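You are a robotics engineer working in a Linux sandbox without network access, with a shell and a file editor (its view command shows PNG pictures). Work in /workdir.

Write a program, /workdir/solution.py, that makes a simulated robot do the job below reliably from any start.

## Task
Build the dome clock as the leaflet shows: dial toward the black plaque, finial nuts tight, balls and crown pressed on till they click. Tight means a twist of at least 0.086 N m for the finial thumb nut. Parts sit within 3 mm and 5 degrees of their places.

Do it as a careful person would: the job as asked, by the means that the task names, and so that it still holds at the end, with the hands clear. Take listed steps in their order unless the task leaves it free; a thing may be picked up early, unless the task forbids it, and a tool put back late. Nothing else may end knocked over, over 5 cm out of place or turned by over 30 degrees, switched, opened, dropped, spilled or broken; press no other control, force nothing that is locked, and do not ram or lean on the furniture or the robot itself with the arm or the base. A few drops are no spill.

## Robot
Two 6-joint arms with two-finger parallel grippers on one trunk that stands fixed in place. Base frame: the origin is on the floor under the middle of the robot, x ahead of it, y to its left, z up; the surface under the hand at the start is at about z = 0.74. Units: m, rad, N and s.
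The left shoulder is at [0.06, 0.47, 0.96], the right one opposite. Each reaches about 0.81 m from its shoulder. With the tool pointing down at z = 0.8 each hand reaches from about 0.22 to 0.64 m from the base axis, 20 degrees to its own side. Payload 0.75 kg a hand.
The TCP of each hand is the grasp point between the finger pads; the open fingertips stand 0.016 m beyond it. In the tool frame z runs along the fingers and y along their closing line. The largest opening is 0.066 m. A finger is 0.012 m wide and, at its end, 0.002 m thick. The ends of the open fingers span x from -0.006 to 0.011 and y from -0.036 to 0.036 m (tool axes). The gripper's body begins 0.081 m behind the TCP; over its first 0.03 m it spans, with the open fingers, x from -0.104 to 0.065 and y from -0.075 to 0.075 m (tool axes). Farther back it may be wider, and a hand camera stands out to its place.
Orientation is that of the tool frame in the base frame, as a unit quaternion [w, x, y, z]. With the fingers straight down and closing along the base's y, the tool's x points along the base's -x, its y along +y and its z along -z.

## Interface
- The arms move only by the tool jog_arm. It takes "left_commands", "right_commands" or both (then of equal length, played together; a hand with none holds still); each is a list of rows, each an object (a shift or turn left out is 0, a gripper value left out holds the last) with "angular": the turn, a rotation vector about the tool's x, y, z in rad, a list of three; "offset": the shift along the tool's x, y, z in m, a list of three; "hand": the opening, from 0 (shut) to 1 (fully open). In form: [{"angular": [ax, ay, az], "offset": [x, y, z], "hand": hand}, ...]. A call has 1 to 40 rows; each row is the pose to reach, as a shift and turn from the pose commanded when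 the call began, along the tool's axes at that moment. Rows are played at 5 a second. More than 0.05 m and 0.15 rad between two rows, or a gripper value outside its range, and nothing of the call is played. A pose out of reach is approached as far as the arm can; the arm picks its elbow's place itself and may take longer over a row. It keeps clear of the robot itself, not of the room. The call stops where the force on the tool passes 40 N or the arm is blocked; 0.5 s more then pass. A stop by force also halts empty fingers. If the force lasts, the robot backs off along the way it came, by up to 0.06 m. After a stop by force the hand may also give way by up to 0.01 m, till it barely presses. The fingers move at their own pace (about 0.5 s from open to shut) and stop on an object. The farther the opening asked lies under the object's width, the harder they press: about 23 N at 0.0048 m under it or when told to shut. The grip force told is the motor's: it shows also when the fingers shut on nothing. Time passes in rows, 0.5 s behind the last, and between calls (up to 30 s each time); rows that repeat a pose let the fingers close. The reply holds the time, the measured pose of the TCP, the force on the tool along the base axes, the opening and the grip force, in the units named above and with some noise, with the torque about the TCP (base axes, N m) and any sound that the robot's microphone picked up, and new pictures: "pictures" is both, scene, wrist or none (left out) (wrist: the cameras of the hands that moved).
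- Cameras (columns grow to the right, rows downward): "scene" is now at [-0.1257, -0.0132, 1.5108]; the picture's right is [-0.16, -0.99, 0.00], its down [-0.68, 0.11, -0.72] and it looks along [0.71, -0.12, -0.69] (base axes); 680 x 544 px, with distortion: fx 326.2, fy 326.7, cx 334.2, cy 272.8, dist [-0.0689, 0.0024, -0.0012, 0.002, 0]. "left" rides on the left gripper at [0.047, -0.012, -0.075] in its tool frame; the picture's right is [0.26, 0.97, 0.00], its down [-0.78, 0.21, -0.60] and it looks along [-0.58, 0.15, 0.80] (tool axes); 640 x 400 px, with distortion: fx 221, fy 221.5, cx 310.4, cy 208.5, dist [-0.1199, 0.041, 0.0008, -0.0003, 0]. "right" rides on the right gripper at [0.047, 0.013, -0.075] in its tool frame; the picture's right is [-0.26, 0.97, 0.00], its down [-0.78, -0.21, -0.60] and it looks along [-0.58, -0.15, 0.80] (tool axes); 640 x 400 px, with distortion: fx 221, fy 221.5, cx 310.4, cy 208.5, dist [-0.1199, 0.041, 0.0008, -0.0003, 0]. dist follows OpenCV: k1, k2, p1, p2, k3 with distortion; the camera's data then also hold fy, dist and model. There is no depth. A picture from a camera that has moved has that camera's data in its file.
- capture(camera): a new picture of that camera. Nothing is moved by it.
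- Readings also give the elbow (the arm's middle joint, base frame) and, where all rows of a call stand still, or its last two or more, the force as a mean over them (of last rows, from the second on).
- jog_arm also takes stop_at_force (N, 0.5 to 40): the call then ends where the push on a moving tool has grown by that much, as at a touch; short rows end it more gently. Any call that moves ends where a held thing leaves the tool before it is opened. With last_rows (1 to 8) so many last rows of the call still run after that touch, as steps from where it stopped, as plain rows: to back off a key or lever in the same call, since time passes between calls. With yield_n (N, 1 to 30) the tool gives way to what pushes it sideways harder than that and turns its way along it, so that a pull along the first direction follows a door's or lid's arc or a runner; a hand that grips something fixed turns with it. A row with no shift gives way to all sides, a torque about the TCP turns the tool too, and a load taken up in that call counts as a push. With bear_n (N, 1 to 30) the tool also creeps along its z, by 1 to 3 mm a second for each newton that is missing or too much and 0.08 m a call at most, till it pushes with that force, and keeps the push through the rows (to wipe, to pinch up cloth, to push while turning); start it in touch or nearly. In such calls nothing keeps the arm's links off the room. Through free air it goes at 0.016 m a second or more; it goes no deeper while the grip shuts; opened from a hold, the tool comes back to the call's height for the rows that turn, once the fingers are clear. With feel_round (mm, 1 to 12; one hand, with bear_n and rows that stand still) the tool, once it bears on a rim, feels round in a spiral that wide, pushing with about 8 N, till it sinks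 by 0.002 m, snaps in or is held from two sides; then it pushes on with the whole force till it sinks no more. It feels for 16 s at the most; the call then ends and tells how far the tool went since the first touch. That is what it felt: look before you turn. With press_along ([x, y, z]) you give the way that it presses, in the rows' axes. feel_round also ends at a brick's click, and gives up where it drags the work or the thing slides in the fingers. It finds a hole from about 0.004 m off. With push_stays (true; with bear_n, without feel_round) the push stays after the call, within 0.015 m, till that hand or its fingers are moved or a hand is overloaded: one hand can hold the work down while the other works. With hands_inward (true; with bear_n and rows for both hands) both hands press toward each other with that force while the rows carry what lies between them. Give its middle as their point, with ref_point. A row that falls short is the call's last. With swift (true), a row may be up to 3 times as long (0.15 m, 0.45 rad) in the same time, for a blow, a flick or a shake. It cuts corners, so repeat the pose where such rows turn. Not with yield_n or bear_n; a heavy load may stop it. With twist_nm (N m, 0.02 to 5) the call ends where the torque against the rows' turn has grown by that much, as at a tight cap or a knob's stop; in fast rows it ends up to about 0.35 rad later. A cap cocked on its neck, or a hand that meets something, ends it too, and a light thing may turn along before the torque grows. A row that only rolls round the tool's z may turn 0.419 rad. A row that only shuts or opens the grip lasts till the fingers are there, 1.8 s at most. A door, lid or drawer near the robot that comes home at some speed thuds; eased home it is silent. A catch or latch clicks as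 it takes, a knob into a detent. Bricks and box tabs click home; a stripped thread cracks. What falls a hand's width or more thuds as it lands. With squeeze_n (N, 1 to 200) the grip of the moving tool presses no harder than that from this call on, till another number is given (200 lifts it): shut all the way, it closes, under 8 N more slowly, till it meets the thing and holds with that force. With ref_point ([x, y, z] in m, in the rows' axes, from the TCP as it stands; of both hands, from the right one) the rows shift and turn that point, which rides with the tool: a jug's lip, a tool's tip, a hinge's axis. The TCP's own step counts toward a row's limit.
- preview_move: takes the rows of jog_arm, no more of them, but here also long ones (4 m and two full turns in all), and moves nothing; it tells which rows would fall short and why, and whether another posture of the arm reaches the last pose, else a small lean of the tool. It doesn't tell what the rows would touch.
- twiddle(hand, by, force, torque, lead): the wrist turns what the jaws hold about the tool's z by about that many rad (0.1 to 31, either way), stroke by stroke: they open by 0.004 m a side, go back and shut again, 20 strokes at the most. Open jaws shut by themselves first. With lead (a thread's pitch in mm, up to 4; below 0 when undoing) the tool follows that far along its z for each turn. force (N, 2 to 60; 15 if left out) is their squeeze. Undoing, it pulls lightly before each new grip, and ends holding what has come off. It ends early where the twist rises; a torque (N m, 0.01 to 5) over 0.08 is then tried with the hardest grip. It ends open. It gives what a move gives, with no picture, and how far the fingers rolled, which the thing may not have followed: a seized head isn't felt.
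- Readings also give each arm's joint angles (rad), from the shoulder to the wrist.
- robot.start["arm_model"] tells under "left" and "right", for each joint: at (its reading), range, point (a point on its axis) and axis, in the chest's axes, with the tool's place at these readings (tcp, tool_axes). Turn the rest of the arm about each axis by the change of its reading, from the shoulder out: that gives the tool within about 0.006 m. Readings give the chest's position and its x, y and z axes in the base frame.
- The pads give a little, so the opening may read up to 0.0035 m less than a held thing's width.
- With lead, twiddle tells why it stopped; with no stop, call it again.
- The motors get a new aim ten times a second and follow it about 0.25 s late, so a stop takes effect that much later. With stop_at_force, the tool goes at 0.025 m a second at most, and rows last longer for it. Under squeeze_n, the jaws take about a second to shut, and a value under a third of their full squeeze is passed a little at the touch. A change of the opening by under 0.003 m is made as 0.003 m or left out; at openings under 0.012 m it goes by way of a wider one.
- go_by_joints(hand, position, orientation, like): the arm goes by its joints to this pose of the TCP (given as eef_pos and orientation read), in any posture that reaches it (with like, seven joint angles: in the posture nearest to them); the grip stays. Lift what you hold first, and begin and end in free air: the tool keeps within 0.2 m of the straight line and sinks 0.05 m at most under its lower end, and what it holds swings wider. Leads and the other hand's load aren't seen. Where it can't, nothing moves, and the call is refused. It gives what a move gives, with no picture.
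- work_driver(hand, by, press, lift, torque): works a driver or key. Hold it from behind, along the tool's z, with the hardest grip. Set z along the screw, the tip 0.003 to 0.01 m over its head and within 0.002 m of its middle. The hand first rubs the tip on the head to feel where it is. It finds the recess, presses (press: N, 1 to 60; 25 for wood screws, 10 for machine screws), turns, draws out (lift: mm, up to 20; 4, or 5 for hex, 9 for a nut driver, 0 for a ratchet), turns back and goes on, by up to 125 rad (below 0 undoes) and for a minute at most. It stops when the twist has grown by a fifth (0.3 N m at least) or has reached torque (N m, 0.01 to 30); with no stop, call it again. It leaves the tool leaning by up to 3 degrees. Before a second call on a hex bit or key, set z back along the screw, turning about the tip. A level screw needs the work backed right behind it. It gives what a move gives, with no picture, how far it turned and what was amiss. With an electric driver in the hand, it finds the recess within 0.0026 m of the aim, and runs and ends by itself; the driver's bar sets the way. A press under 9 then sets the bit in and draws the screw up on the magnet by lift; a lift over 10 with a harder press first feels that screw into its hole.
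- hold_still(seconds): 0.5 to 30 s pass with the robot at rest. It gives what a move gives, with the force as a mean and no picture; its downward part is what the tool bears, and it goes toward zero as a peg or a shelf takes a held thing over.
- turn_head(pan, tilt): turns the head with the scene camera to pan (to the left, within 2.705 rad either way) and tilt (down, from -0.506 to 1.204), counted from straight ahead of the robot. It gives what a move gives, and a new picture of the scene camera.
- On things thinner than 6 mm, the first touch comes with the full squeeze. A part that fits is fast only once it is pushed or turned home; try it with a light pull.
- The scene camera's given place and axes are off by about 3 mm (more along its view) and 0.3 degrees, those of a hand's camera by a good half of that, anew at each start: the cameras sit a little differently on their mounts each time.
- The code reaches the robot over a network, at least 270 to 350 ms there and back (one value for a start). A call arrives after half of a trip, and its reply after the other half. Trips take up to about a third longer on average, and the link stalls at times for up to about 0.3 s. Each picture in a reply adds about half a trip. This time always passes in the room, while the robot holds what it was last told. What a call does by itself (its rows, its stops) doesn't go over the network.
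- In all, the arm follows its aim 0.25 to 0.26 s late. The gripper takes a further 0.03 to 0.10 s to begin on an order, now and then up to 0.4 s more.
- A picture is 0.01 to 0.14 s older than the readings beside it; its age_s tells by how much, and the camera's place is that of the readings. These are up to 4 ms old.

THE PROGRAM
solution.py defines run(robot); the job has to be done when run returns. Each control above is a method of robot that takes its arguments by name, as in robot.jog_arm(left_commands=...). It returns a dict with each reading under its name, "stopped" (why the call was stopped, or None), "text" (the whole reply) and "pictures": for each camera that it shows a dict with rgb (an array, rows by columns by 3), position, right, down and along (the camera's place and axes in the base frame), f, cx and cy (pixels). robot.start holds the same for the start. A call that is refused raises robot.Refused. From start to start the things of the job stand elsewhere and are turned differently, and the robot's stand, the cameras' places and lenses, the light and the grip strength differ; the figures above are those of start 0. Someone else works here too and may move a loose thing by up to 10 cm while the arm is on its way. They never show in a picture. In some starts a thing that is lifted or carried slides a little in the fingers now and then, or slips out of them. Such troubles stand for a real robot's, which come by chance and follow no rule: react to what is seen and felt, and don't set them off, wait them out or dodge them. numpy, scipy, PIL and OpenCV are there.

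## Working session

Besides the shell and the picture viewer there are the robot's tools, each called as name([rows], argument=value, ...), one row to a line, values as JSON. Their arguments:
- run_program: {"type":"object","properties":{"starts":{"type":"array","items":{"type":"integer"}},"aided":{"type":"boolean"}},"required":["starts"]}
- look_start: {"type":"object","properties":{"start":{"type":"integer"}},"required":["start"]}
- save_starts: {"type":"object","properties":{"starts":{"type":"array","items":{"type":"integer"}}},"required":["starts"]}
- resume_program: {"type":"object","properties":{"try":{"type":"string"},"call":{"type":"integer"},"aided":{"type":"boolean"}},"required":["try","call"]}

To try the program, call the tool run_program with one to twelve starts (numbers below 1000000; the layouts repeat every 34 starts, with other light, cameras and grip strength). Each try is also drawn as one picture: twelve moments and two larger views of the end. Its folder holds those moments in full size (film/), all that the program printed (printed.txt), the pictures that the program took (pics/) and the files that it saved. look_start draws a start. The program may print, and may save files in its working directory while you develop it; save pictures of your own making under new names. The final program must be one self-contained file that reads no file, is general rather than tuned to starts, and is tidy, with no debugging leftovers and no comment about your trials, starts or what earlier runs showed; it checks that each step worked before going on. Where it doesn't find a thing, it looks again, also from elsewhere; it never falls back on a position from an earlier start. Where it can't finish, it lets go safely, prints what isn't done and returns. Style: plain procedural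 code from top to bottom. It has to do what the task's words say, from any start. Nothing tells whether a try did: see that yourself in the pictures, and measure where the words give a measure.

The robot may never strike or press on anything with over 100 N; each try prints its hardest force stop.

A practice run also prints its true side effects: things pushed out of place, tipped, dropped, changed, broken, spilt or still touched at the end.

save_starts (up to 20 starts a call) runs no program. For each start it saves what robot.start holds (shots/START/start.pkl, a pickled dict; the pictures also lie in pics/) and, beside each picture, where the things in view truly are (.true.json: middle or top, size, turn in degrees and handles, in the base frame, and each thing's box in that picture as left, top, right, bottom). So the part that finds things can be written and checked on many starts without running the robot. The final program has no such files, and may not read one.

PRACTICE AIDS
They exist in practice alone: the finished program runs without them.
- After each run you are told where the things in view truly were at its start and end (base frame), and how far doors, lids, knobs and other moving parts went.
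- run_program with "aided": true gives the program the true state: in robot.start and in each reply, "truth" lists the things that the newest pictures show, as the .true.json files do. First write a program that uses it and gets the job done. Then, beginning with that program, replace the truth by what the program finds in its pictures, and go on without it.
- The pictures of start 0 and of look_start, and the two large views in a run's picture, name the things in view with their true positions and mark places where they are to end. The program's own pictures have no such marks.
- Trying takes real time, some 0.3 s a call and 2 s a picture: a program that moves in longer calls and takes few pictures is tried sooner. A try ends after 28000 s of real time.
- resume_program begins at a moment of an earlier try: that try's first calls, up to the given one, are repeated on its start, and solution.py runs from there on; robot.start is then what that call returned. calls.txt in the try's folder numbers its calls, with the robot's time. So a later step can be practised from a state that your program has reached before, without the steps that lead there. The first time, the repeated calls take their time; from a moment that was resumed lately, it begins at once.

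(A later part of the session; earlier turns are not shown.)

```bash
cd /workdir; cat src/a_*.py src/b_*.py src/c_*.py
```

```text
"""Builds the dome clock: base, pendulum, balls, pillars, platform, nuts, movement, crown, dome."""
from itertools import product

import cv2
import numpy as np
from scipy import ndimage
from scipy.optimize import linear_sum_assignment
from scipy.spatial import ConvexHull, KDTree
from scipy.spatial.transform import Rotation

TABLE = 0.74
MM = 0.001
DEG = np.pi / 180
UP = np.array([0.0, 0.0, 1.0])
HANDS = ("left", "right")

# ---------------------------------------------------------------- poses


def rot_x(a):
    c, s = np.cos(a), np.sin(a)
    return np.array([[1, 0, 0], [0, c, -s], [0, s, c]])


def rot_y(a):
    c, s = np.cos(a), np.sin(a)
    return np.array([[c, 0, s], [0, 1, 0], [-s, 0, c]])


def rot_z(a):
    c, s = np.cos(a), np.sin(a)
    return np.array([[c, -s, 0], [s, c, 0], [0, 0, 1]])


def rot_of(vector):
    return cv2.Rodrigues(np.array(vector, float))[0]


def vector_of(rot):
    return Rotation.from_matrix(rot).as_rotvec()


def unit(v):
    return v / np.maximum(np.linalg.norm(v, axis=-1, keepdims=True), 1e-12)


def norm(v):
    return float(np.dot(v, v)) ** 0.5


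def wrap(angle, period=2 * np.pi):
    return (angle + period / 2) % period - period / 2


def rot_between(a, b):
    """The shortest turn that takes direction a to direction b."""
    axis = np.cross(a, b)
    if norm(axis) < 1e-9:
        return np.eye(3) if a @ b > 0 else rot_of(np.pi * unit(np.cross(a, [0.6, 0.48, 0.64])))
    return rot_of(unit(axis) * np.arctan2(norm(axis), a @ b))


def pose_of(position=(0, 0, 0), rot=None):
    pose = np.eye(4)
    pose[:3, 3] = position
    if rot is not None:
        pose[:3, :3] = rot
    return pose


def inverse(pose):
    return pose_of(-pose[:3, :3].T @ pose[:3, 3], pose[:3, :3].T)


def carry(pose, points):
    return np.asarray(points, float) @ pose[:3, :3].T + pose[:3, 3]


def shifted(pose, shift):
    return pose_of(pose[:3, 3] + shift, pose[:3, :3])


def twisted(pose, twist):
    """The pose shifted by twist[:3] and turned about its own origin by twist[3:], in base axes."""
    return pose_of(pose[:3, 3] + twist[:3], rot_of(twist[3:]) @ pose[:3, :3])


def twist_between(a, b):
    return np.r_[b[:3, 3] - a[:3, 3], vector_of(b[:3, :3] @ a[:3, :3].T)]


def between(a, b, share):
    return twisted(a, twist_between(a, b) * share)


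def spun(pose, angle):
    return pose @ pose_of(rot=rot_z(angle))


def levelled(pose):
    return pose_of(pose[:3, 3], rot_between(pose[:3, 2], UP) @ pose[:3, :3])


def yaw_of(pose):
    return float(np.arctan2(pose[1, 0], pose[0, 0]))


def tilt_of(pose):
    return float(np.arccos(np.clip(pose[2, 2], -1, 1)))


def gap(a, b):
    """The level distance between two poses."""
    return norm(a[:2, 3] - b[:2, 3])


# ---------------------------------------------------------------- bodies made of convex pieces (sizes in mm)


def turned_piece(profile, at=(0, 0), sides=24):
    """Corners of a convex lathe shape; the profile lists (radius, height)."""
    a = np.arange(sides) * 2 * np.pi / sides
    grow = 2 / (1 + np.cos(np.pi / sides))
    return MM * np.vstack([np.c_[at[0] + grow * r * np.cos(a), at[1] + grow * r * np.sin(a), np.full(sides, z)]
                           for r, z in profile])


def box_piece(xs, ys, zs):
    return MM * np.array([[x, y, z] for x in xs for y in ys for z in zs], float)


def block_of(cloud):
    """A convex piece for clearance checks: its corners and the planes of its faces and of its bounding box."""
    hull = ConvexHull(cloud)
    box = np.c_[np.r_[np.eye(3), -np.eye(3)], np.r_[-cloud.max(0), cloud.min(0)]]
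    planes = np.vstack([hull.equations, box])
    distinct = np.unique(np.round(planes[:, :3] * 4), axis=0, return_index=True)[1]
    return {"corners": cloud[hull.vertices], "planes": planes[distinct], "low": cloud.min(0), "high": cloud.max(0)}


def body_of(*pieces):
    """Edges of the pieces, each with the normals of its two faces."""
    ends, normals, owner, corners = [], [], [], []
    for number, cloud in enumerate(pieces):
        hull = ConvexHull(cloud)
        face = np.repeat(np.arange(len(hull.simplices)), 3)
        other = hull.neighbors.ravel()
        pair = np.stack([np.roll(hull.simplices, -1, 1).ravel(), np.roll(hull.simplices, -2, 1).ravel()], 1)
        both = np.stack([hull.equations[face, :3], hull.equations[other, :3]], 1)
        keep = (face < other) & ((both[:, 0] * both[:, 1]).sum(1) < 1 - 1e-7)
        ends.append(cloud[pair[keep]])
        normals.append(both[keep])
        owner.append(np.full(keep.sum(), number))
        corners.append(cloud[hull.vertices])
    every = np.vstack(corners)
    middle = (every.min(0) + every.max(0)) / 2
    return {"ends": np.vstack(ends), "normals": np.vstack(normals), "owner": np.concatenate(owner),
            "corners": corners, "middle": middle, "radius": float(np.linalg.norm(every - middle, axis=1).max())}


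def sight_planes(body, eye):
    """The edges that outline each piece as seen from the eye, and the planes through them and the eye."""
    facing = np.einsum("ekj,ej->ek", body["normals"], eye - body["ends"][:, 0]) > 0
    rim = facing[:, 0] != facing[:, 1]
    ends, owner = body["ends"][rim], body["owner"][rim]
    planes = unit(np.cross(ends[:, 0] - eye, ends[:, 1] - eye))
    inner = np.array([c.mean(0) for c in body["corners"]])[owner]
    planes *= -np.sign((planes * (inner - eye)).sum(1))[:, None]
    return ends, planes, owner


def angle_outside(rays, planes, owner):
    """For each ray and piece, the angle by which the ray misses the piece (below 0: it hits)."""
    return np.maximum.reduceat(rays @ planes.T, np.flatnonzero(np.diff(owner, prepend=-1)), axis=1)


def outline(body, eye, step, margin):
    """Points along the body's outline, 'step' rad apart, with the edge's direction and the way out."""
    ends, planes, owner = sight_planes(body, eye)
    length = np.linalg.norm(unit(ends[:, 1] - eye) - unit(ends[:, 0] - eye), axis=1)
    total = np.cumsum(length)
    at = np.arange(step / 2, total[-1], step)
    edge = np.searchsorted(total, at)
    along = ends[edge, 1] - ends[edge, 0]
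    points = ends[edge, 1] - along * ((total[edge] - at) / length[edge])[:, None]
    free = angle_outside(unit(points - eye) + planes[edge] * margin, planes, owner).min(1) > 0.7 * margin
    return points[free], unit(along[free]), planes[edge][free]


# ---------------------------------------------------------------- the arms' kinematics

SHOULDER = {"left": np.array([0.06, 0.47, 0.96]), "right": np.array([0.06, -0.47, 0.96])}
MIRROR = {"left": -1.0, "right": 1.0}
UPPER_ARM = np.array([0.06, 0.0, 0.3])
FOREARM = 0.3
HAND_LENGTH = 0.2
JOINT_LOW = np.array([-3.054, -1.815, 0.035, -3.054, -1.832, -3.054])
JOINT_HIGH = np.array([3.054, 1.221, 3.106, 3.054, 2.199, 3.054])
MOUNT = {"left": pose_of([0.0469, -0.0127, -0.0748], rot_of([-0.5436, -0.4188, 1.2633])),
         "right": pose_of([0.0471, 0.0121, -0.0755], rot_of([-0.4476, -0.5821, 1.7585]))}

# What calibration finds for an arm: six joint offsets, the shoulder's shift (3) and lean (2), and the
# camera's shift and turn on its mount (6). For the scene camera: its shift and turn.
ARM_SPREAD = np.array([0.009] * 3 + [0.05] * 3 + [0.004] * 3 + [0.008] * 2 + [0.002] * 3 + [0.0035] * 3)
ERROR_SPREAD = {"left": ARM_SPREAD, "right": ARM_SPREAD, "scene": np.array([0.004] * 3 + [0.006] * 3)}
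ERRORS = {name: np.zeros(len(spread)) for name, spread in ERROR_SPREAD.items()}


def links(hand, q):
    """The tool's pose, and a point and the axis of each joint."""
    s, shoulder = MIRROR[hand], SHOULDER[hand]
    waist = rot_z(s * q[0])
    upper = waist @ rot_y(q[1])
    fore = upper @ rot_y(q[2])
    rolled = fore @ rot_z(s * q[3])
    tool = rolled @ rot_y(q[4]) @ rot_z(s * q[5])
    elbow = shoulder + upper @ UPPER_ARM
    wrist = elbow + FOREARM * fore[:, 2]
    return (pose_of(wrist + HAND_LENGTH * tool[:, 2], tool),
            np.array([shoulder, shoulder, elbow, wrist, wrist, wrist]),
            np.array([s * UP, waist[:, 1], waist[:, 1], s * fore[:, 2], rolled[:, 1], s * tool[:, 2]]))


def tool_at(hand, q):
    return links(hand, q)[0]


def joints_for(hand, pose, near=None):
    """Joint angles (elbow up) for a tool pose, or None; of the two wrist postures the one nearer to 'near'."""
    s = MIRROR[hand]
    w = pose[:3, 3] - HAND_LENGTH * pose[:3, 2] - SHOULDER[hand]
    upper = norm(UPPER_ARM)
    cosine = (w @ w - upper ** 2 - FOREARM ** 2) / (2 * upper * FOREARM)
    if abs(cosine) > 1:
        return None
    bend, crook, heading = np.arccos(cosine), np.arctan2(UPPER_ARM[0], UPPER_ARM[2]), np.arctan2(w[1], w[0])
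    lift = np.arctan2(np.hypot(w[0], w[1]), w[2]) - np.arctan2(FOREARM * np.sin(bend), upper + FOREARM * cosine) - crook
    m = (rot_z(heading) @ rot_y(lift + bend + crook)).T @ pose[:3, :3]
    q = np.array([s * heading, lift, bend + crook, s * np.arctan2(m[1, 2], m[0, 2]),
                  np.arccos(np.clip(m[2, 2], -1, 1)), s * np.arctan2(m[2, 1], -m[2, 0])])
    flipped = np.r_[q[:3], wrap(q[3] + np.pi), -q[4], wrap(q[5] + np.pi)]
    roll = 0.0 if near is None else near[3]
    return q if abs(q[3] - roll) <= abs(flipped[3] - roll) else flipped


def read_joints(reply, hand):
    return np.array(reply[hand + "_joint angles"])[[0, 1, 3, 4, 5, 6]]


def read_pose(reply, hand):
    w, x, y, z = reply[hand + "_orientation"]
    return pose_of(reply[hand + "_eef_pos"], Rotation.from_quat([x, y, z, w]).as_matrix())


def shoulder_error(hand):
    shoulder = pose_of(SHOULDER[hand])
    return twisted(shoulder, np.r_[ERRORS[hand][6:11], 0]) @ inverse(shoulder)


def true_tool(hand, q):
    """Where the tool truly is when the joints read q."""
    return shoulder_error(hand) @ tool_at(hand, q + ERRORS[hand][:6])


def true_pose(hand, q, read):
    """The same, with the finer digits of the pose that was read."""
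    return true_tool(hand, q) @ inverse(tool_at(hand, q)) @ read


def true_joints(hand, pose, near=None):
    """The joint readings at which the tool truly has that pose, or None."""
    q = joints_for(hand, inverse(shoulder_error(hand)) @ pose, near)
    return None if q is None else q - ERRORS[hand][:6]


# ---------------------------------------------------------------- the parts (origin: the middle of the underside)

BASE_RADIUS = 0.079
ROD = 49.0
ROD_TOP = 113.0
DECK = 27.7
SOCKET_TOP = 39.5
PIN_CIRCLE = 25.0


def finger_pieces(side):
    tip = [[x, side * y, 16] for x in (0, 9.5) for y in (-0.5, 2.5)]
    root = [[x, side * y, z] for x, z in ((-22, -56), (15, -42)) for y in (6, 27)]
    bulge = [[x, side * y, z] for x, z in ((16, -38), (28, -47), (28, -57), (22, -62), (-20, -62)) for y in (6.5, 27.5)]
    return [MM * np.array(tip + root, float), MM * np.array(bulge, float),
            box_piece((-14, 19), (side * 7, side * 27), (-82, -58))]


def pendulum_pieces():
    pieces = [turned_piece([(3.6, 0), (3.6, 14)], sides=12), turned_piece([(8, 14), (8, 19), (3.2, 22.5)], sides=16),
              turned_piece([(3.1, 22), (3.1, 46)], sides=12), turned_piece([(5.5, 46), (5.5, 64)], sides=16)]
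    arm = [box_piece((0, PIN_CIRCLE), (-3.3, 3.3), (14.3, 17.3)), turned_piece([(6, 14), (6, 17.3)], (PIN_CIRCLE, 0), 16),
           turned_piece([(1.9, 17), (1.9, 24)], (PIN_CIRCLE, 0), 8)]
    return pieces + [piece @ rot_z((45 + 90 * k) * DEG).T for k in range(4) for piece in arm]


def pair_of_pins(radius, low, high, spacing):
    return [turned_piece([(radius, low), (radius, high)], (side * spacing, 0), 12) for side in (-1, 1)]


def skin_of(pieces):
    """Points all over the pieces' faces, closer together on small pieces."""
    clouds = []
    for cloud in pieces:
        spacing = np.clip(np.ptp(cloud, axis=0).min() / 8, 0.002, 0.007)
        spacing = max(spacing, np.sort(np.ptp(cloud, axis=0))[1] / 30)
        points = []
        for triangle in cloud[ConvexHull(cloud).simplices]:
            count = int(np.linalg.norm(triangle - np.roll(triangle, 1, 0), axis=1).max() / spacing) + 1
            a, b = np.triu_indices(count + 1)
            points.append(np.c_[a, b - a, count - b] / count @ triangle)
        points = np.vstack(points)
        clouds.append(points[np.unique(np.round(points / spacing), axis=0, return_index=True)[1]])
    return np.vstack(clouds)


def kind_of(features, hidden=(), turns=0):
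    """A kind of thing: the bodies whose edges show (with their colour), further solid pieces, and its symmetry."""
    pieces = [piece for body, _ in features for piece in body] + list(hidden)
    return {"features": [(body_of(*body), stuff) for body, stuff in features], "solid": body_of(*pieces),
            "skin": skin_of(pieces), "hull": block_of(np.vstack(pieces)), "turns": turns}


DISC = [turned_piece([(77, 0), (77, 12.5), (72, 19.5)], sides=64), turned_piece([(62, 19), (62, 25), (60, DECK)], sides=64)]
PLAQUE = box_piece((-19.5, 19.5), (-78.7, -74), (2, 13))
DIAL = turned_piece([(31, 14), (31, 18.4)], sides=48) @ rot_x(90 * DEG).T + [0, 0, 35.5 * MM]
KINDS = {
    "base": kind_of([(DISC, "brass"), (pair_of_pins(2, ROD_TOP - 14, ROD_TOP, ROD), "pale")],
                    [PLAQUE, turned_piece([(8.7, DECK), (8.7, SOCKET_TOP)])] + pair_of_pins(2, DECK, ROD_TOP, ROD), turns=1),
    "pendulum": kind_of([(pendulum_pieces(), "brass")], turns=4),
    "ball": kind_of([([turned_piece([(10.3 * np.cos(a), 8.4 + 10.3 * np.sin(a)) for a in np.linspace(-0.95, 1.45, 12)])],
                      "brass")]),
    "pillar": kind_of([([turned_piece([(6.7, 0), (6.7, 70)]), turned_piece([(8.5, 0), (8.5, 4.5)]),
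                         turned_piece([(8.5, 65.5), (8.5, 70)])], "brass")]),
    "platform": kind_of([([box_piece((-58, 58), (-14.3, 14.3), (0, 3))], "brass"), (pair_of_pins(2.5, 3, 13, 14), "pale")],
                        turns=2),
    "nut": kind_of([([turned_piece([(8, 0), (8, 13.5), (4, 16.3)]),
                      turned_piece([(4, 16.3), (5.2, 19.3), (5.2, 20.6), (1, 28)], sides=16)], "brass")]),
    "movement": kind_of([([box_piece((-24, 24), (-14, 14), (0, 60.5)), DIAL, turned_piece([(7.2, 60), (7.2, 72)])], "works")],
                        turns=1),
    "crown": kind_of([([turned_piece([(2.5, 0), (2.5, 9)], sides=12), turned_piece([(5.6, 8.6), (5.6, 9.6), (3.8, 11.4)], sides=16),
                        turned_piece([(3.8, 11.4), (8.4, 15.3), (8.4, 24.7), (2.3, 26.8)]),
                        turned_piece([(2.3, 26.8), (2.9, 30.5), (0.4, 34)], sides=12)], "brass")]),
    "dome": kind_of([([turned_piece([(12, 208), (12, 219.7), (9.7, 222)]), turned_piece([(7.2, 199.8), (7.2, 208)]),
                       turned_piece([(15.7, 195.8), (13.5, 199.8)])], "brass")],
                    [turned_piece([(67, 0)] + [(67 * np.cos(a), 132 + 67 * np.sin(a)) for a in np.linspace(0, 1.4, 7)])]),
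    "board": kind_of([([box_piece((-115, 115), (-85, 85), (0, 8))], "wood")],
                     [box_piece((x - 4, x + 4), (33, 82), (8, 20)) for x in (-85, -15)]
                     + [turned_piece([(2, 8), (2, 15)], (x, -60), 8) for x in (-85, -28, 28)]
                     + [turned_piece([(11, 8), (11, 22)], (59, 33), 12)], turns=1),
    "block": kind_of([([box_piece((-25, 25), (-25, 25), (0, 18.6))], "wood")], turns=4),
}
FIXTURES = ("board", "block")
FINGER = {side: body_of(*finger_pieces(side)) for side in (-1, 1)}
PALM = [block_of(box_piece((-34, 30), (-76, 76), (-112, -81))), block_of(box_piece((0, 66), (-38, 38), (-125, -69))),
        block_of(box_piece((-105, 0), (-45, 45), (-165, -81))), block_of(box_piece((-45, 45), (-55, 55), (-230, -110)))]
HAND_BOX = box_piece((-105, 66), (-76, 76), (-230, 16))
FINGER_BLOCKS = {side: [block_of(piece) for piece in finger_pieces(side)] for side in (-1, 1)}


def outer_body(kind):
    return KINDS[kind]["features"][0][0]
```

```bash
cd /workdir; cat src/d_*.py src/e_*.py
```

```text
# ---------------------------------------------------------------- pictures

COLOUR_GAIN = {camera: np.ones(3, np.float32) for camera in ERRORS}


def view_of(reply, camera):
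    """A picture with its camera's data and the colour maps that the fits work on."""
    picture = reply["pictures"][camera]
    u, _, vt = np.linalg.svd(np.array([picture["right"], picture["down"], picture["along"]], float).T)
    view = {"camera": camera, "read": pose_of(picture["position"], u @ vt), "dist": np.array(picture["dist"], float),
            "focal": np.array([picture["f"], picture["fy"]]), "centre": np.array([picture["cx"], picture["cy"]])}
    rgb = picture["rgb"].astype(np.float32)
    view["covered"] = np.zeros(rgb.shape[:2], np.uint8)
    if camera != "scene":
        view["joints"] = read_joints(reply, camera)
        view["read"] = pose_of(reply[camera + "_eef_pos"], u @ vt @ MOUNT[camera][:3, :3].T)
        view["opening"] = reply[camera + "_gripper_width"]
    locate(view)
    add_colour_maps(view, rgb)
    return view


def camera_pose(view):
    camera = view["camera"]
    if camera == "scene":
        return twisted(view["read"], ERRORS["scene"])
    return true_pose(camera, view["joints"], view["read"]) @ twisted(MOUNT[camera], ERRORS[camera][11:])


def locate(view):
    """Sets the view's camera pose, and what the fingers hide, by the present calibration."""
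    view["pose"] = camera_pose(view)
    if view["camera"] != "scene":
        view["tool"] = true_pose(view["camera"], view["joints"], view["read"])
        fingers = np.zeros_like(view["covered"])
        for side in (-1, 1):
            paint(view, FINGER[side], view["tool"] @ pose_of([0, side * view["opening"] / 2, 0]), fingers)
        view["covered"] = cv2.dilate(fingers, np.ones((7, 7), np.uint8))


def add_colour_maps(view, rgb):
    """Balances the colours on the green table top, then tells brass, wood and table apart."""
    soft = cv2.GaussianBlur(rgb, (0, 0), 0.7)
    red, green, blue = soft[::4, ::4].transpose(2, 0, 1)
    felt = (green > 1.1 * red) & (green > 1.03 * blue) & (blue > 0.6 * green) & (green > 35)
    if felt.mean() > 0.08:
        gain = np.array([0.8, 1.0, 0.79]) / np.median(soft[::4, ::4][felt] / green[felt][:, None], axis=0)
        COLOUR_GAIN[view["camera"]] = np.clip(gain, 0.8, 1.25).astype(np.float32)
    red, green, blue = (soft * COLOUR_GAIN[view["camera"]]).transpose(2, 0, 1)
    top = np.maximum(red, green)
    blueness = (blue + 3) / (top + 3)
    view["rgb"], view["blueness"] = rgb * COLOUR_GAIN[view["camera"]], blueness
    view["table"] = ((green > 1.1 * red) & (blueness > 0.62) & (blueness < 0.95)).astype(np.float32)
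    view["wood"] = ((red > 1.18 * green) & (blueness > 0.42) & (blueness < 0.68) & (red > 45)).astype(np.float32)
    span = int(np.clip(0.017 * view["focal"][0] / (view["pose"][2, 3] - TABLE), 6, 40))
    woody = cv2.dilate((cv2.blur(view["wood"], (span, span)) > 0.85).astype(np.uint8), np.ones((2 * span + 3,) * 2, np.uint8))
    deep = np.clip((0.50 - blueness) / 0.1, 0, 1) * (top > 22)
    glint = (green > 150) & (red < 1.2 * green) & (red > green) & (green - blue > 50)
    warm = np.clip((red / (green + 1) - 0.96) / 0.1, 0, 1) * (blueness < 0.7) * (top > 35) * (woody == 0)
    view["brass"] = np.maximum(np.maximum(deep, warm), glint).astype(np.float32)
    white = (red > 0.95 * green) & (blueness > 0.68) & (top > 70)
    view["works"] = cv2.morphologyEx(np.maximum(view["brass"], white), cv2.MORPH_CLOSE, np.ones((3, 3)))


def pixels_of(view, points):
    """Where points of the base frame fall in the picture."""
    local = carry(inverse(view["pose"]), points)
    depth = np.maximum(local[..., 2], 0.3 * np.hypot(local[..., 0], local[..., 1]) + 1e-6)
    x, y = local[..., 0] / depth, local[..., 1] / depth
    k1, k2, p1, p2, k3 = view["dist"]
    r2 = x * x + y * y
    capped = np.minimum(r2, 3.5)
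    scale = 1 + capped * (k1 + capped * (k2 + capped * k3))
    return view["centre"] + view["focal"] * np.stack([x * scale + 2 * p1 * x * y + p2 * (r2 + 2 * x * x),
                                                      y * scale + p1 * (r2 + 2 * y * y) + 2 * p2 * x * y], -1)


def rays_of(view, pixels):
    """The directions in the base frame that pixels look along."""
    seen = (np.asarray(pixels, float) - view["centre"]) / view["focal"]
    k1, k2, p1, p2, k3 = view["dist"]
    x, y = seen[..., 0], seen[..., 1]
    for _ in range(12):
        r2 = x * x + y * y
        scale = 1 + r2 * (k1 + r2 * (k2 + r2 * k3))
        x, y = ((seen[..., 0] - 2 * p1 * x * y - p2 * (r2 + 2 * x * x)) / scale,
                (seen[..., 1] - p1 * (r2 + 2 * y * y) - 2 * p2 * x * y) / scale)
    return unit(np.stack([x, y, np.ones_like(x)], -1) @ view["pose"][:3, :3].T)


def points_at_height(view, pixels, height):
    rays, eye = rays_of(view, pixels), view["pose"][:3, 3]
    return eye + rays * ((height - eye[2]) / np.minimum(rays[..., 2], -0.02))[..., None]


def paint(view, body, pose, canvas, origin=(0, 0), zoom=1):
    """Fills the body's silhouette into the canvas, whose top left pixel is the picture's pixel 'origin'."""
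    ends, _, owner = sight_planes(body, carry(inverse(pose), view["pose"][:3, 3]))
    share = np.linspace(0, 1, 2 if body["radius"] < 0.04 else 6)[:, None]
    points = ends[:, None, 0] * (1 - share) + ends[:, None, 1] * share
    pixels = np.clip((pixels_of(view, carry(pose, points)) - origin + 0.5) * zoom - 0.5, -4000, 4000)
    for number in np.unique(owner):
        ring = pixels[owner == number].reshape(-1, 2)
        offsets = ring - ring.mean(0)
        ring = ring[np.argsort(np.arctan2(offsets[:, 1], offsets[:, 0]))]
        cv2.fillPoly(canvas, [np.round(ring * 16).astype(np.int32)], 1, shift=4)
    return canvas


def sample(image, pixels):
    pixels = np.asarray(pixels, np.float32)
    return cv2.remap(image, pixels[..., 0], pixels[..., 1], cv2.INTER_LINEAR, borderMode=cv2.BORDER_REPLICATE)


def in_picture(view, pixels, border=3):
    return ((pixels >= border) & (pixels <= np.array(view["covered"].shape[::-1]) - 1 - border)).all(-1)


def in_sight(view, pixels, border=3):
    rows, columns = view["covered"].shape
    x, y = np.round(pixels[..., 0]).astype(int), np.round(pixels[..., 1]).astype(int)
    return in_picture(view, pixels, border) & (view["covered"][np.clip(y, 0, rows - 1), np.clip(x, 0, columns - 1)] == 0)


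# ---------------------------------------------------------------- fitting a body to the edges in a picture


def edge_offsets(view, pixels, normals, stuff, reach):
    """How far out along the normals the picture's edge lies (pixels), and where one was found at all."""
    steps = np.arange(-reach - 3, reach + 3.01, 0.5)
    line = pixels[:, None] + normals[:, None] * steps[:, None]
    rgb = sample(view["rgb"], line)
    red, green = rgb[..., 0], rgb[..., 1]
    change = rgb[:, :-2] - rgb[:, 2:]
    if stuff in ("brass", "wood", "works"):
        share = ndimage.uniform_filter1d(sample(view[stuff], line), 3, axis=1)
        jump = share[:, 2:-10] - share[:, 10:-2]
        fall = change @ np.float32([1, -1, 0] if stuff == "wood" else [0.22, 0, -1])
        if stuff != "wood":
            fall = np.where(green[:, :-2] + red[:, :-2] > 1.5 * (green[:, 2:] + red[:, 2:]), np.abs(fall), fall)
        fall = fall[:, 4:-4]
        score = (jump > 0.45) * fall[:, 1:-1] / (fall.max(1, keepdims=True).clip(4, None))
        least = 3.0
    else:
        fall = {"any": np.linalg.norm(change, axis=2) / 1.5, "dark": -change.mean(2), "pale": change[..., 2]}[stuff][:, 4:-4]
        score = np.sqrt(np.clip(fall[:, 1:-1] / fall.max(1, keepdims=True).clip(3, None), 0, 1))
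        least = 3.5 if stuff == "any" else 2.0
    peak = (fall[:, 1:-1] >= fall[:, :-2]) & (fall[:, 1:-1] >= fall[:, 2:]) & (fall[:, 1:-1] > least)
    score = peak * np.minimum(score, 0.7) * (1 - 0.6 * np.abs(steps[6:-6]) / reach)
    best, rows = score.argmax(1), np.arange(len(pixels))
    before, here, after = fall[rows, best], fall[rows, best + 1], fall[rows, best + 2]
    offsets = steps[6:-6][best] + 0.25 * (after - before) / np.maximum(2 * here - before - after, 1e-3)
    found = (score[rows, best] > 0.1) & in_sight(view, pixels + normals * np.clip(offsets, -reach, reach)[:, None])
    return np.where(found, offsets, 0.0), found


def edge_terms(view, body, pose, stuff, reach):
    """Misfits along the outline (pixels), their slopes by a twist of the pose, and the count of points in sight."""
    eye = carry(inverse(pose), view["pose"][:3, 3])
    pixel = 1 / view["focal"][0]
    size = body["radius"] / max(norm(body["middle"] - eye), 0.02) / pixel
    points, along, outward = outline(body, eye, np.clip(size / 25, 1.0, 3.0) * pixel, 1.2 * pixel)
    points, along, outward = carry(pose, points), along @ pose[:3, :3].T, outward @ pose[:3, :3].T
    pixels = pixels_of(view, points)
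    seen = in_sight(view, pixels)
    if not seen.any():
        return np.zeros(0), np.zeros((0, 6)), 0, np.zeros((0, 2))
    points, along, outward, pixels = points[seen], along[seen], outward[seen], pixels[seen]
    slope = (pixels_of(view, points[:, None] + 1e-5 * np.eye(3)) - pixels[:, None]) / 1e-5
    tangent = unit(np.einsum("nk,nkj->nj", along, slope))
    normals = np.c_[tangent[:, 1], -tangent[:, 0]]
    normals *= np.sign((normals * np.einsum("nk,nkj->nj", outward, slope)).sum(1))[:, None]
    offsets, found = edge_offsets(view, pixels, normals, stuff, reach)
    push = np.einsum("nkj,nj->nk", slope, normals)
    slopes = np.c_[push, np.cross(points - pose[:3, 3], push)]
    return offsets[found], slopes[found], len(points), (pixels + normals * offsets[:, None])[found]


def edge_weights(misfits, reach):
    """Weights that discount stray edges; neighbouring points share their errors, hence the wide spread."""
    return 1 / (1 + (misfits / max(0.6, reach / 4)) ** 2) ** 2 / max(0.7, reach / 3) ** 2


def fit(view, features, pose, spread, reaches=(6, 4, 3, 2, 2)):
    """The pose that suits the picture's edges best, starting from one that is good to 'spread' (or that covariance).

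    Also tells the share of the visible outline that lies on edges, the count of such points, and the
    information and pull that the edges alone put on a twist of the pose. Blur and gloss make outlines
    look a little fatter or thinner, so that is fitted along as a seventh unknown.
    """
    first, prior = pose, np.zeros((7, 7))
    prior[:6, :6] = np.diag(1 / np.maximum(spread, 1e-6) ** 2) if np.ndim(spread) == 1 else np.linalg.inv(spread)
    prior[6, 6] = 1 / 0.35 ** 2
    for reach in reaches:
        terms = [edge_terms(view, body, pose, stuff, reach) for body, stuff in features]
        misfits, slopes = np.concatenate([t[0] for t in terms]), np.vstack([t[1] for t in terms])
        slopes = np.c_[slopes, np.ones(len(slopes))]
        step, drift = np.zeros(7), np.r_[twist_between(first, pose), 0]
        for soften in (2, 1, 1):
            weighted = slopes.T * edge_weights(misfits - slopes @ step, reach * soften) * min(1, 120 / max(len(misfits), 1))
            step = np.linalg.solve(weighted @ slopes + prior, weighted @ misfits - prior @ drift)
        pose = twisted(pose, step[:6])
    good = int((np.abs(misfits - slopes @ step) < 1.0).sum())
    whole, pull = weighted @ slopes, weighted @ (misfits - slopes[:, :6] @ step[:6])
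    by_swell = whole[:6, 6] / (whole[6, 6] + prior[6, 6])
    return {"pose": pose, "share": good / max(sum(t[2] for t in terms), 1), "count": good,
            "information": whole[:6, :6] - np.outer(by_swell, whole[6, :6]), "pull": pull[:6] - by_swell * pull[6]}


def good_fit(view, features, pose, spread, least, reaches=(6, 4, 3, 2, 2)):
    """The fit, if more than the 'least' share of the outline bears it out, else None.

    Brass mirrors what is round it, so at need edges of any colour will do, but more of them are asked for.
    """
    for edges, share in ((features, least), ([(body, "any") for body, _ in features], 0.67)):
        found = fit(view, edges, pose, spread, reaches)
        if found["share"] > share and found["count"] >= 12:
            return found
    return None


def match(view, body, stuff, pose, within):
    """Shifts the body level by up to 'within' (m) to where its silhouette best covers the stuff: score and pose."""
    middle = carry(pose, body["middle"])
    centre = pixels_of(view, middle)
    slope = (pixels_of(view, middle + 1e-3 * np.eye(3)) - centre) / 1e-3
    scale = np.linalg.norm(slope, axis=1).max()
    if not in_picture(view, centre, -0.4 * body["radius"] * scale):
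        return -1.0, pose
    zoom = min(1.0, 24 / (body["radius"] * scale))
    half, slack = int(1.5 * body["radius"] * scale * zoom) + 4, int(within * scale * zoom) + 1
    origin = centre - half / zoom + 0.5 / zoom - 0.5
    inner = paint(view, body, pose, np.zeros((2 * half, 2 * half), np.uint8), origin, zoom)
    width = 2 * int(np.clip(0.25 * body["radius"] * scale * zoom, 2, 6)) + 1
    ring = cv2.dilate(inner, cv2.getStructuringElement(cv2.MORPH_ELLIPSE, (width, width))) - inner
    steps = (np.arange(2 * (half + slack)) - slack + 0.5) / zoom - 0.5
    pixels = origin + np.stack(np.meshgrid(steps, steps), -1)
    visible = in_sight(view, pixels, 0).astype(np.float32)
    shown = sample(view[stuff], pixels) * visible
    hit, area, spill, rim = [cv2.matchTemplate(image, shape.astype(np.float32), cv2.TM_CCORR)
                             for shape in (inner, ring) for image in (shown, visible)]
    score = hit / np.maximum(area, 0.55 * inner.sum() + 1) - spill / np.maximum(rim, 0.3 * ring.sum() + 1)
    row, column = np.unravel_index(score.argmax(), score.shape)
    shift = np.linalg.solve(slope[:2] @ slope[:2].T + (0.1 * scale) ** 2 * np.eye(2),
                            slope[:2] @ (np.array([column, row]) - slack) / zoom)
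    return float(score.max()), shifted(pose, [*shift, 0])


# ---------------------------------------------------------------- what is where, and the calibration

# Things by name. Each is "loose" on the table, "built" onto a host, "watched" (built, and measured anew), or in a hand.
THINGS = {}
LOST = {}  # where the things that are missing were last
STAYS = []  # each time a thing rested somewhere: its pose, the guess before, and its sightings
DOUBT = {"errors": None}
VIEW_NOISE = np.diag([0.00025] * 3 + [0.001] * 3) ** 2


def kind_named(name):
    return name.split()[0]


def known(name):
    if name not in THINGS:
        raise RuntimeError("the %s is not to be found" % kind_named(name))
    return THINGS[name]


def doubt_of(shift, turn=0.002, tilt=0.002, height=0.0003):
    return np.array([shift, shift, height, tilt, tilt, turn])


def put(name, pose, spread):
    """Notes that a thing has come to rest at about this pose."""
    stay = {"pose": pose, "guess": pose, "prior": np.diag(1 / np.square(spread)), "sightings": []}
    STAYS.append(stay)
    thing = THINGS.setdefault(name, {"name": name, "kind": kind_named(name)})
    thing.update(stay=stay, where="loose", features=KINDS[thing["kind"]]["features"])
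    return thing


def lose(thing):
    """Notes that a thing is no longer where it was; what has left a hand is taken to lie below it."""
    if thing["name"] in THINGS:
        pose = place_of(thing)
        LOST[thing["name"]] = pose if thing["where"] == "loose" else pose_of([*pose[:2, 3], TABLE])
        del THINGS[thing["name"]]


def put_disc(pose, shift):
    """Notes that the base has moved with all that is on it; only its round disc is fitted till its turn is found again."""
    for thing in THINGS.values():
        if thing["where"] == "watched":
            fasten(thing, "base", place_of(thing))
    put("base", pose, doubt_of(shift))["features"] = KINDS["base"]["features"][:1]


def turn_known():
    return len(THINGS["base"]["features"]) > 1


def place_of(thing):
    if thing["where"] in HANDS:
        return tool_now(thing["where"]) @ thing["in_hand"]
    if thing["where"] == "built":
        return place_of(THINGS[thing["host"]]) @ thing["mount"]
    return thing["stay"]["pose"]


def middle_of(thing):
    return carry(place_of(thing), outer_body(thing["kind"])["middle"])


def fasten(thing, host, pose):
    thing.update(where="built", host=host, mount=inverse(place_of(THINGS[host])) @ pose)


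def built(kind):
    return [thing for thing in THINGS.values() if thing["kind"] == kind and thing["where"] in ("built", "watched")]


def riders(name):
    return [thing for thing in THINGS.values() if thing["where"] == "built" and thing["host"] == name]


def watch(name, spread):
    """Starts to measure the base, or a part on it with what that carries, anew."""
    thing = put(name, place_of(THINGS[name]), spread)
    if name != "base":
        pieces = [carry(rider["mount"], piece) for rider in riders(name) for piece in outer_body(rider["kind"])["corners"]]
        body = body_of(*outer_body(thing["kind"])["corners"], *pieces)
        thing.update(where="watched", features=[(body, "any")] + thing["features"][1:])
    return thing


def error_slopes(view, point):
    """How a pose at this point, fixed to the view's camera, moves with each of the calibration's unknowns."""
    camera, eye = view["camera"], camera_pose(view)[:3, 3]

    def turns(axes, origins):
        return np.c_[np.cross(axes, point - origins), axes]

    def shifts(axes):
        return np.c_[axes, np.zeros((3, 3))]

    if camera == "scene":
        rows, first = [shifts(np.eye(3)), turns(np.eye(3), eye)], 2 * len(ARM_SPREAD)
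    else:
        tool, origins, axes = links(camera, view["joints"] + ERRORS[camera][:6])
        rows = [turns(axes, origins), shifts(np.eye(3)), turns(np.eye(3)[:2], SHOULDER[camera]),
                shifts(tool[:3, :3].T), turns(tool[:3, :3].T, eye)]
        first = HANDS.index(camera) * len(ARM_SPREAD)
    rows = np.vstack(rows)
    slopes = np.zeros((6, 2 * len(ARM_SPREAD) + 6))
    slopes[:, first:first + len(rows)] = rows.T
    return slopes


def add_sighting(thing, view, found):
    soften = np.linalg.inv(np.eye(6) + found["information"] @ VIEW_NOISE * (9 if view["camera"] == "scene" else 1))
    sighting = {key: view.get(key) for key in ("camera", "joints", "read")}
    sighting.update(relative=inverse(view["pose"]) @ found["pose"], information=soften @ found["information"],
                    pull=soften @ found["pull"])
    thing["stay"]["sightings"].append(sighting)


def stay_terms(stay):
    """The normal equations of a stay's sightings; the unknowns are a twist of its pose, then the calibration."""
    count = 6 + 2 * len(ARM_SPREAD) + 6
    normal, pull = np.zeros((count, count)), np.zeros(count)
    normal[:6, :6], pull[:6] = stay["prior"], stay["prior"] @ twist_between(stay["pose"], stay["guess"])
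    for sighting in stay["sightings"]:
        seen = camera_pose(sighting) @ sighting["relative"]
        off = twist_between(seen, stay["pose"])
        slopes = np.c_[np.eye(6), -error_slopes(sighting, seen[:3, 3])]
        strain = sighting["pull"] - sighting["information"] @ off
        weight = 1.0
        if sighting.get("tried"):
            weight = 1 / (1 + strain @ np.linalg.solve(sighting["information"] + np.diag([1e4] * 3 + [10] * 3), strain) / 30)
        sighting["tried"] = True
        normal += weight * slopes.T @ sighting["information"] @ slopes
        pull += weight * slopes.T @ strain
    return normal, pull


def calibrate(rounds=2):
    """Fits the arms' and cameras' errors and all resting poses to all sightings so far."""
    spread = np.concatenate(list(ERROR_SPREAD.values()))
    current = [thing["stay"] for thing in THINGS.values()]
    STAYS[:] = [stay for stay in STAYS if len(stay["sightings"]) > 1 or any(stay is other for other in current)]
    for _ in range(rounds):
        errors = np.concatenate(list(ERRORS.values()))
        normal, pull = np.diag(1 / spread ** 2), -errors / spread ** 2
        for stay in STAYS:
            own, own_pull = stay_terms(stay)
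            stay["doubt"] = np.linalg.inv(own[:6, :6])
            stay["follows"], stay["step"] = -stay["doubt"] @ own[:6, 6:], stay["doubt"] @ own_pull[:6]
            normal += own[6:, 6:] + own[6:, :6] @ stay["follows"]
            pull += own_pull[6:] - own[6:, :6] @ stay["step"]
        DOUBT["errors"] = np.linalg.inv(normal)
        step = DOUBT["errors"] @ pull
        for name, part in zip(ERRORS, np.split(errors + step, [len(ARM_SPREAD), 2 * len(ARM_SPREAD)])):
            ERRORS[name] = part
        for stay in STAYS:
            stay["pose"] = twisted(stay["pose"], stay["step"] + stay["follows"] @ step)


def doubt_in_view(thing, view):
    """The covariance of the thing's pose as this view's camera would see it."""
    stay = thing["stay"]
    if "doubt" not in stay:
        calibrate(1)
    slopes = stay["follows"] - error_slopes(view, stay["pose"][:3, 3])
    return stay["doubt"] + slopes @ DOUBT["errors"] @ slopes.T + 4 * VIEW_NOISE


def without_others(view, name=None, glass=False):
    """The view with the other brass things counted as covered; for a part on the base, only nuts and what the hands hold.

    With 'glass', the dome's glass and the leaflet cover what is behind them too.
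    """
    others, watched = np.zeros_like(view["covered"]), name in THINGS and THINGS[name]["where"] == "watched"
    bodies = [(ROOM["stand"], np.eye(4))] if glass and ROOM["stand"] else []
    for thing in THINGS.values():
        if name == "base" and thing["kind"] == "pillar" and thing["where"] == "built":
            continue  # the rods' tips show in front of the pillars
        covers = thing["where"] in HANDS or thing["kind"] == "nut" or not watched
        if covers and thing["name"] != name and thing["kind"] not in FIXTURES:
            pose = view["tool"] @ thing["in_hand"] if thing["where"] == view["camera"] else place_of(thing)
            bodies.append((KINDS[thing["kind"]]["solid"] if glass else outer_body(thing["kind"]), pose))
    for body, pose in bodies:
        middle = carry(inverse(view["pose"]) @ pose, body["middle"])
        if middle[2] > max(0.4 * norm(middle) - body["radius"], 0.0):
            paint(view, body, pose, others)
    return dict(view, covered=view["covered"] | cv2.dilate(others, np.ones((5, 5), np.uint8)))


def pixel_doubt(view, point, covariance):
    """How many pixels a point with this covariance may be off."""
    slope = (pixels_of(view, point + 1e-4 * np.eye(3)) - pixels_of(view, point)) / 1e-4
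    return float(np.sqrt(np.linalg.eigvalsh(slope.T @ covariance @ slope)[-1]))


def measure(thing, view):
    """Fits a resting thing in the view, by its silhouette first where its place is in doubt. None if it doesn't show well."""
    pose, (body, stuff) = thing["stay"]["pose"], thing["features"][0]
    middle = carry(inverse(view["pose"]) @ pose, body["middle"])
    if middle[2] < 0.45 * norm(middle):
        return None
    covariance, view = doubt_in_view(thing, view), without_others(view, thing["name"])
    doubt = pixel_doubt(view, pose[:3, 3], covariance[:3, :3])
    if doubt > 1.5 and stuff != "any":
        score, moved = match(view, body, stuff, pose, 3 * np.sqrt(np.trace(covariance[:3, :3])))
        if score > 0.45:
            pose = moved
        elif np.trace(covariance[:3, :3]) > 0.003 ** 2:
            return None
    size = body["radius"] / norm(middle) * view["focal"][0]
    reaches = [reach for reach in (12, 8, 5, 3) if reach < max(3.5, min(size / 3.5, 3 * doubt + 3))]
    return good_fit(view, thing["features"], pose, covariance, 0.6 if stuff == "any" else 0.45, reaches + [2, 2])


def notice(view, names=None):
    """Adds a sighting for each resting thing that shows where it is expected, the large ones first."""
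    seen = []
    locate(view)
    for thing in sorted(THINGS.values(), key=lambda thing: -outer_body(thing["kind"])["radius"]):
        if thing["where"] in ("loose", "watched") and (names is None or thing["name"] in names):
            found = measure(thing, view)
            if found:
                add_sighting(thing, view, found)
                seen.append(thing["name"])
                if len(seen) == 1 and norm(twist_between(thing["stay"]["pose"], found["pose"])[:3]) > 0.002:
                    calibrate()
                    locate(view)
    calibrate()
    locate(view)
    return seen


def votes(views, points, stuff="brass"):
    """For each point, how many of the views show the stuff there, and how many show the point at all."""
    shown = seen = 0
    for view in views:
        pixels = pixels_of(view, points)
        sight = in_sight(view, pixels)
        shown, seen = shown + sample(view[stuff], pixels) * sight, seen + sight
    return shown, seen


def gone(thing, view):
    """True if the view has a clear, sharp sight of the thing's place, and hardly any of it is there."""
    body, stuff = thing["features"][0]
    points = carry(place_of(thing), np.vstack([(corners + corners.mean(0)) / 2 for corners in body["corners"]]))
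    if norm(middle_of(thing) - view["pose"][:3, 3]) > (1.3 if view["camera"] == "scene" else 0.3):
        return False
    shown, seen = votes([without_others(view, thing["name"], glass=True)], points[None], stuff)
    return seen.mean() > 0.8 and shown.sum() < 0.15 * seen.sum()
```

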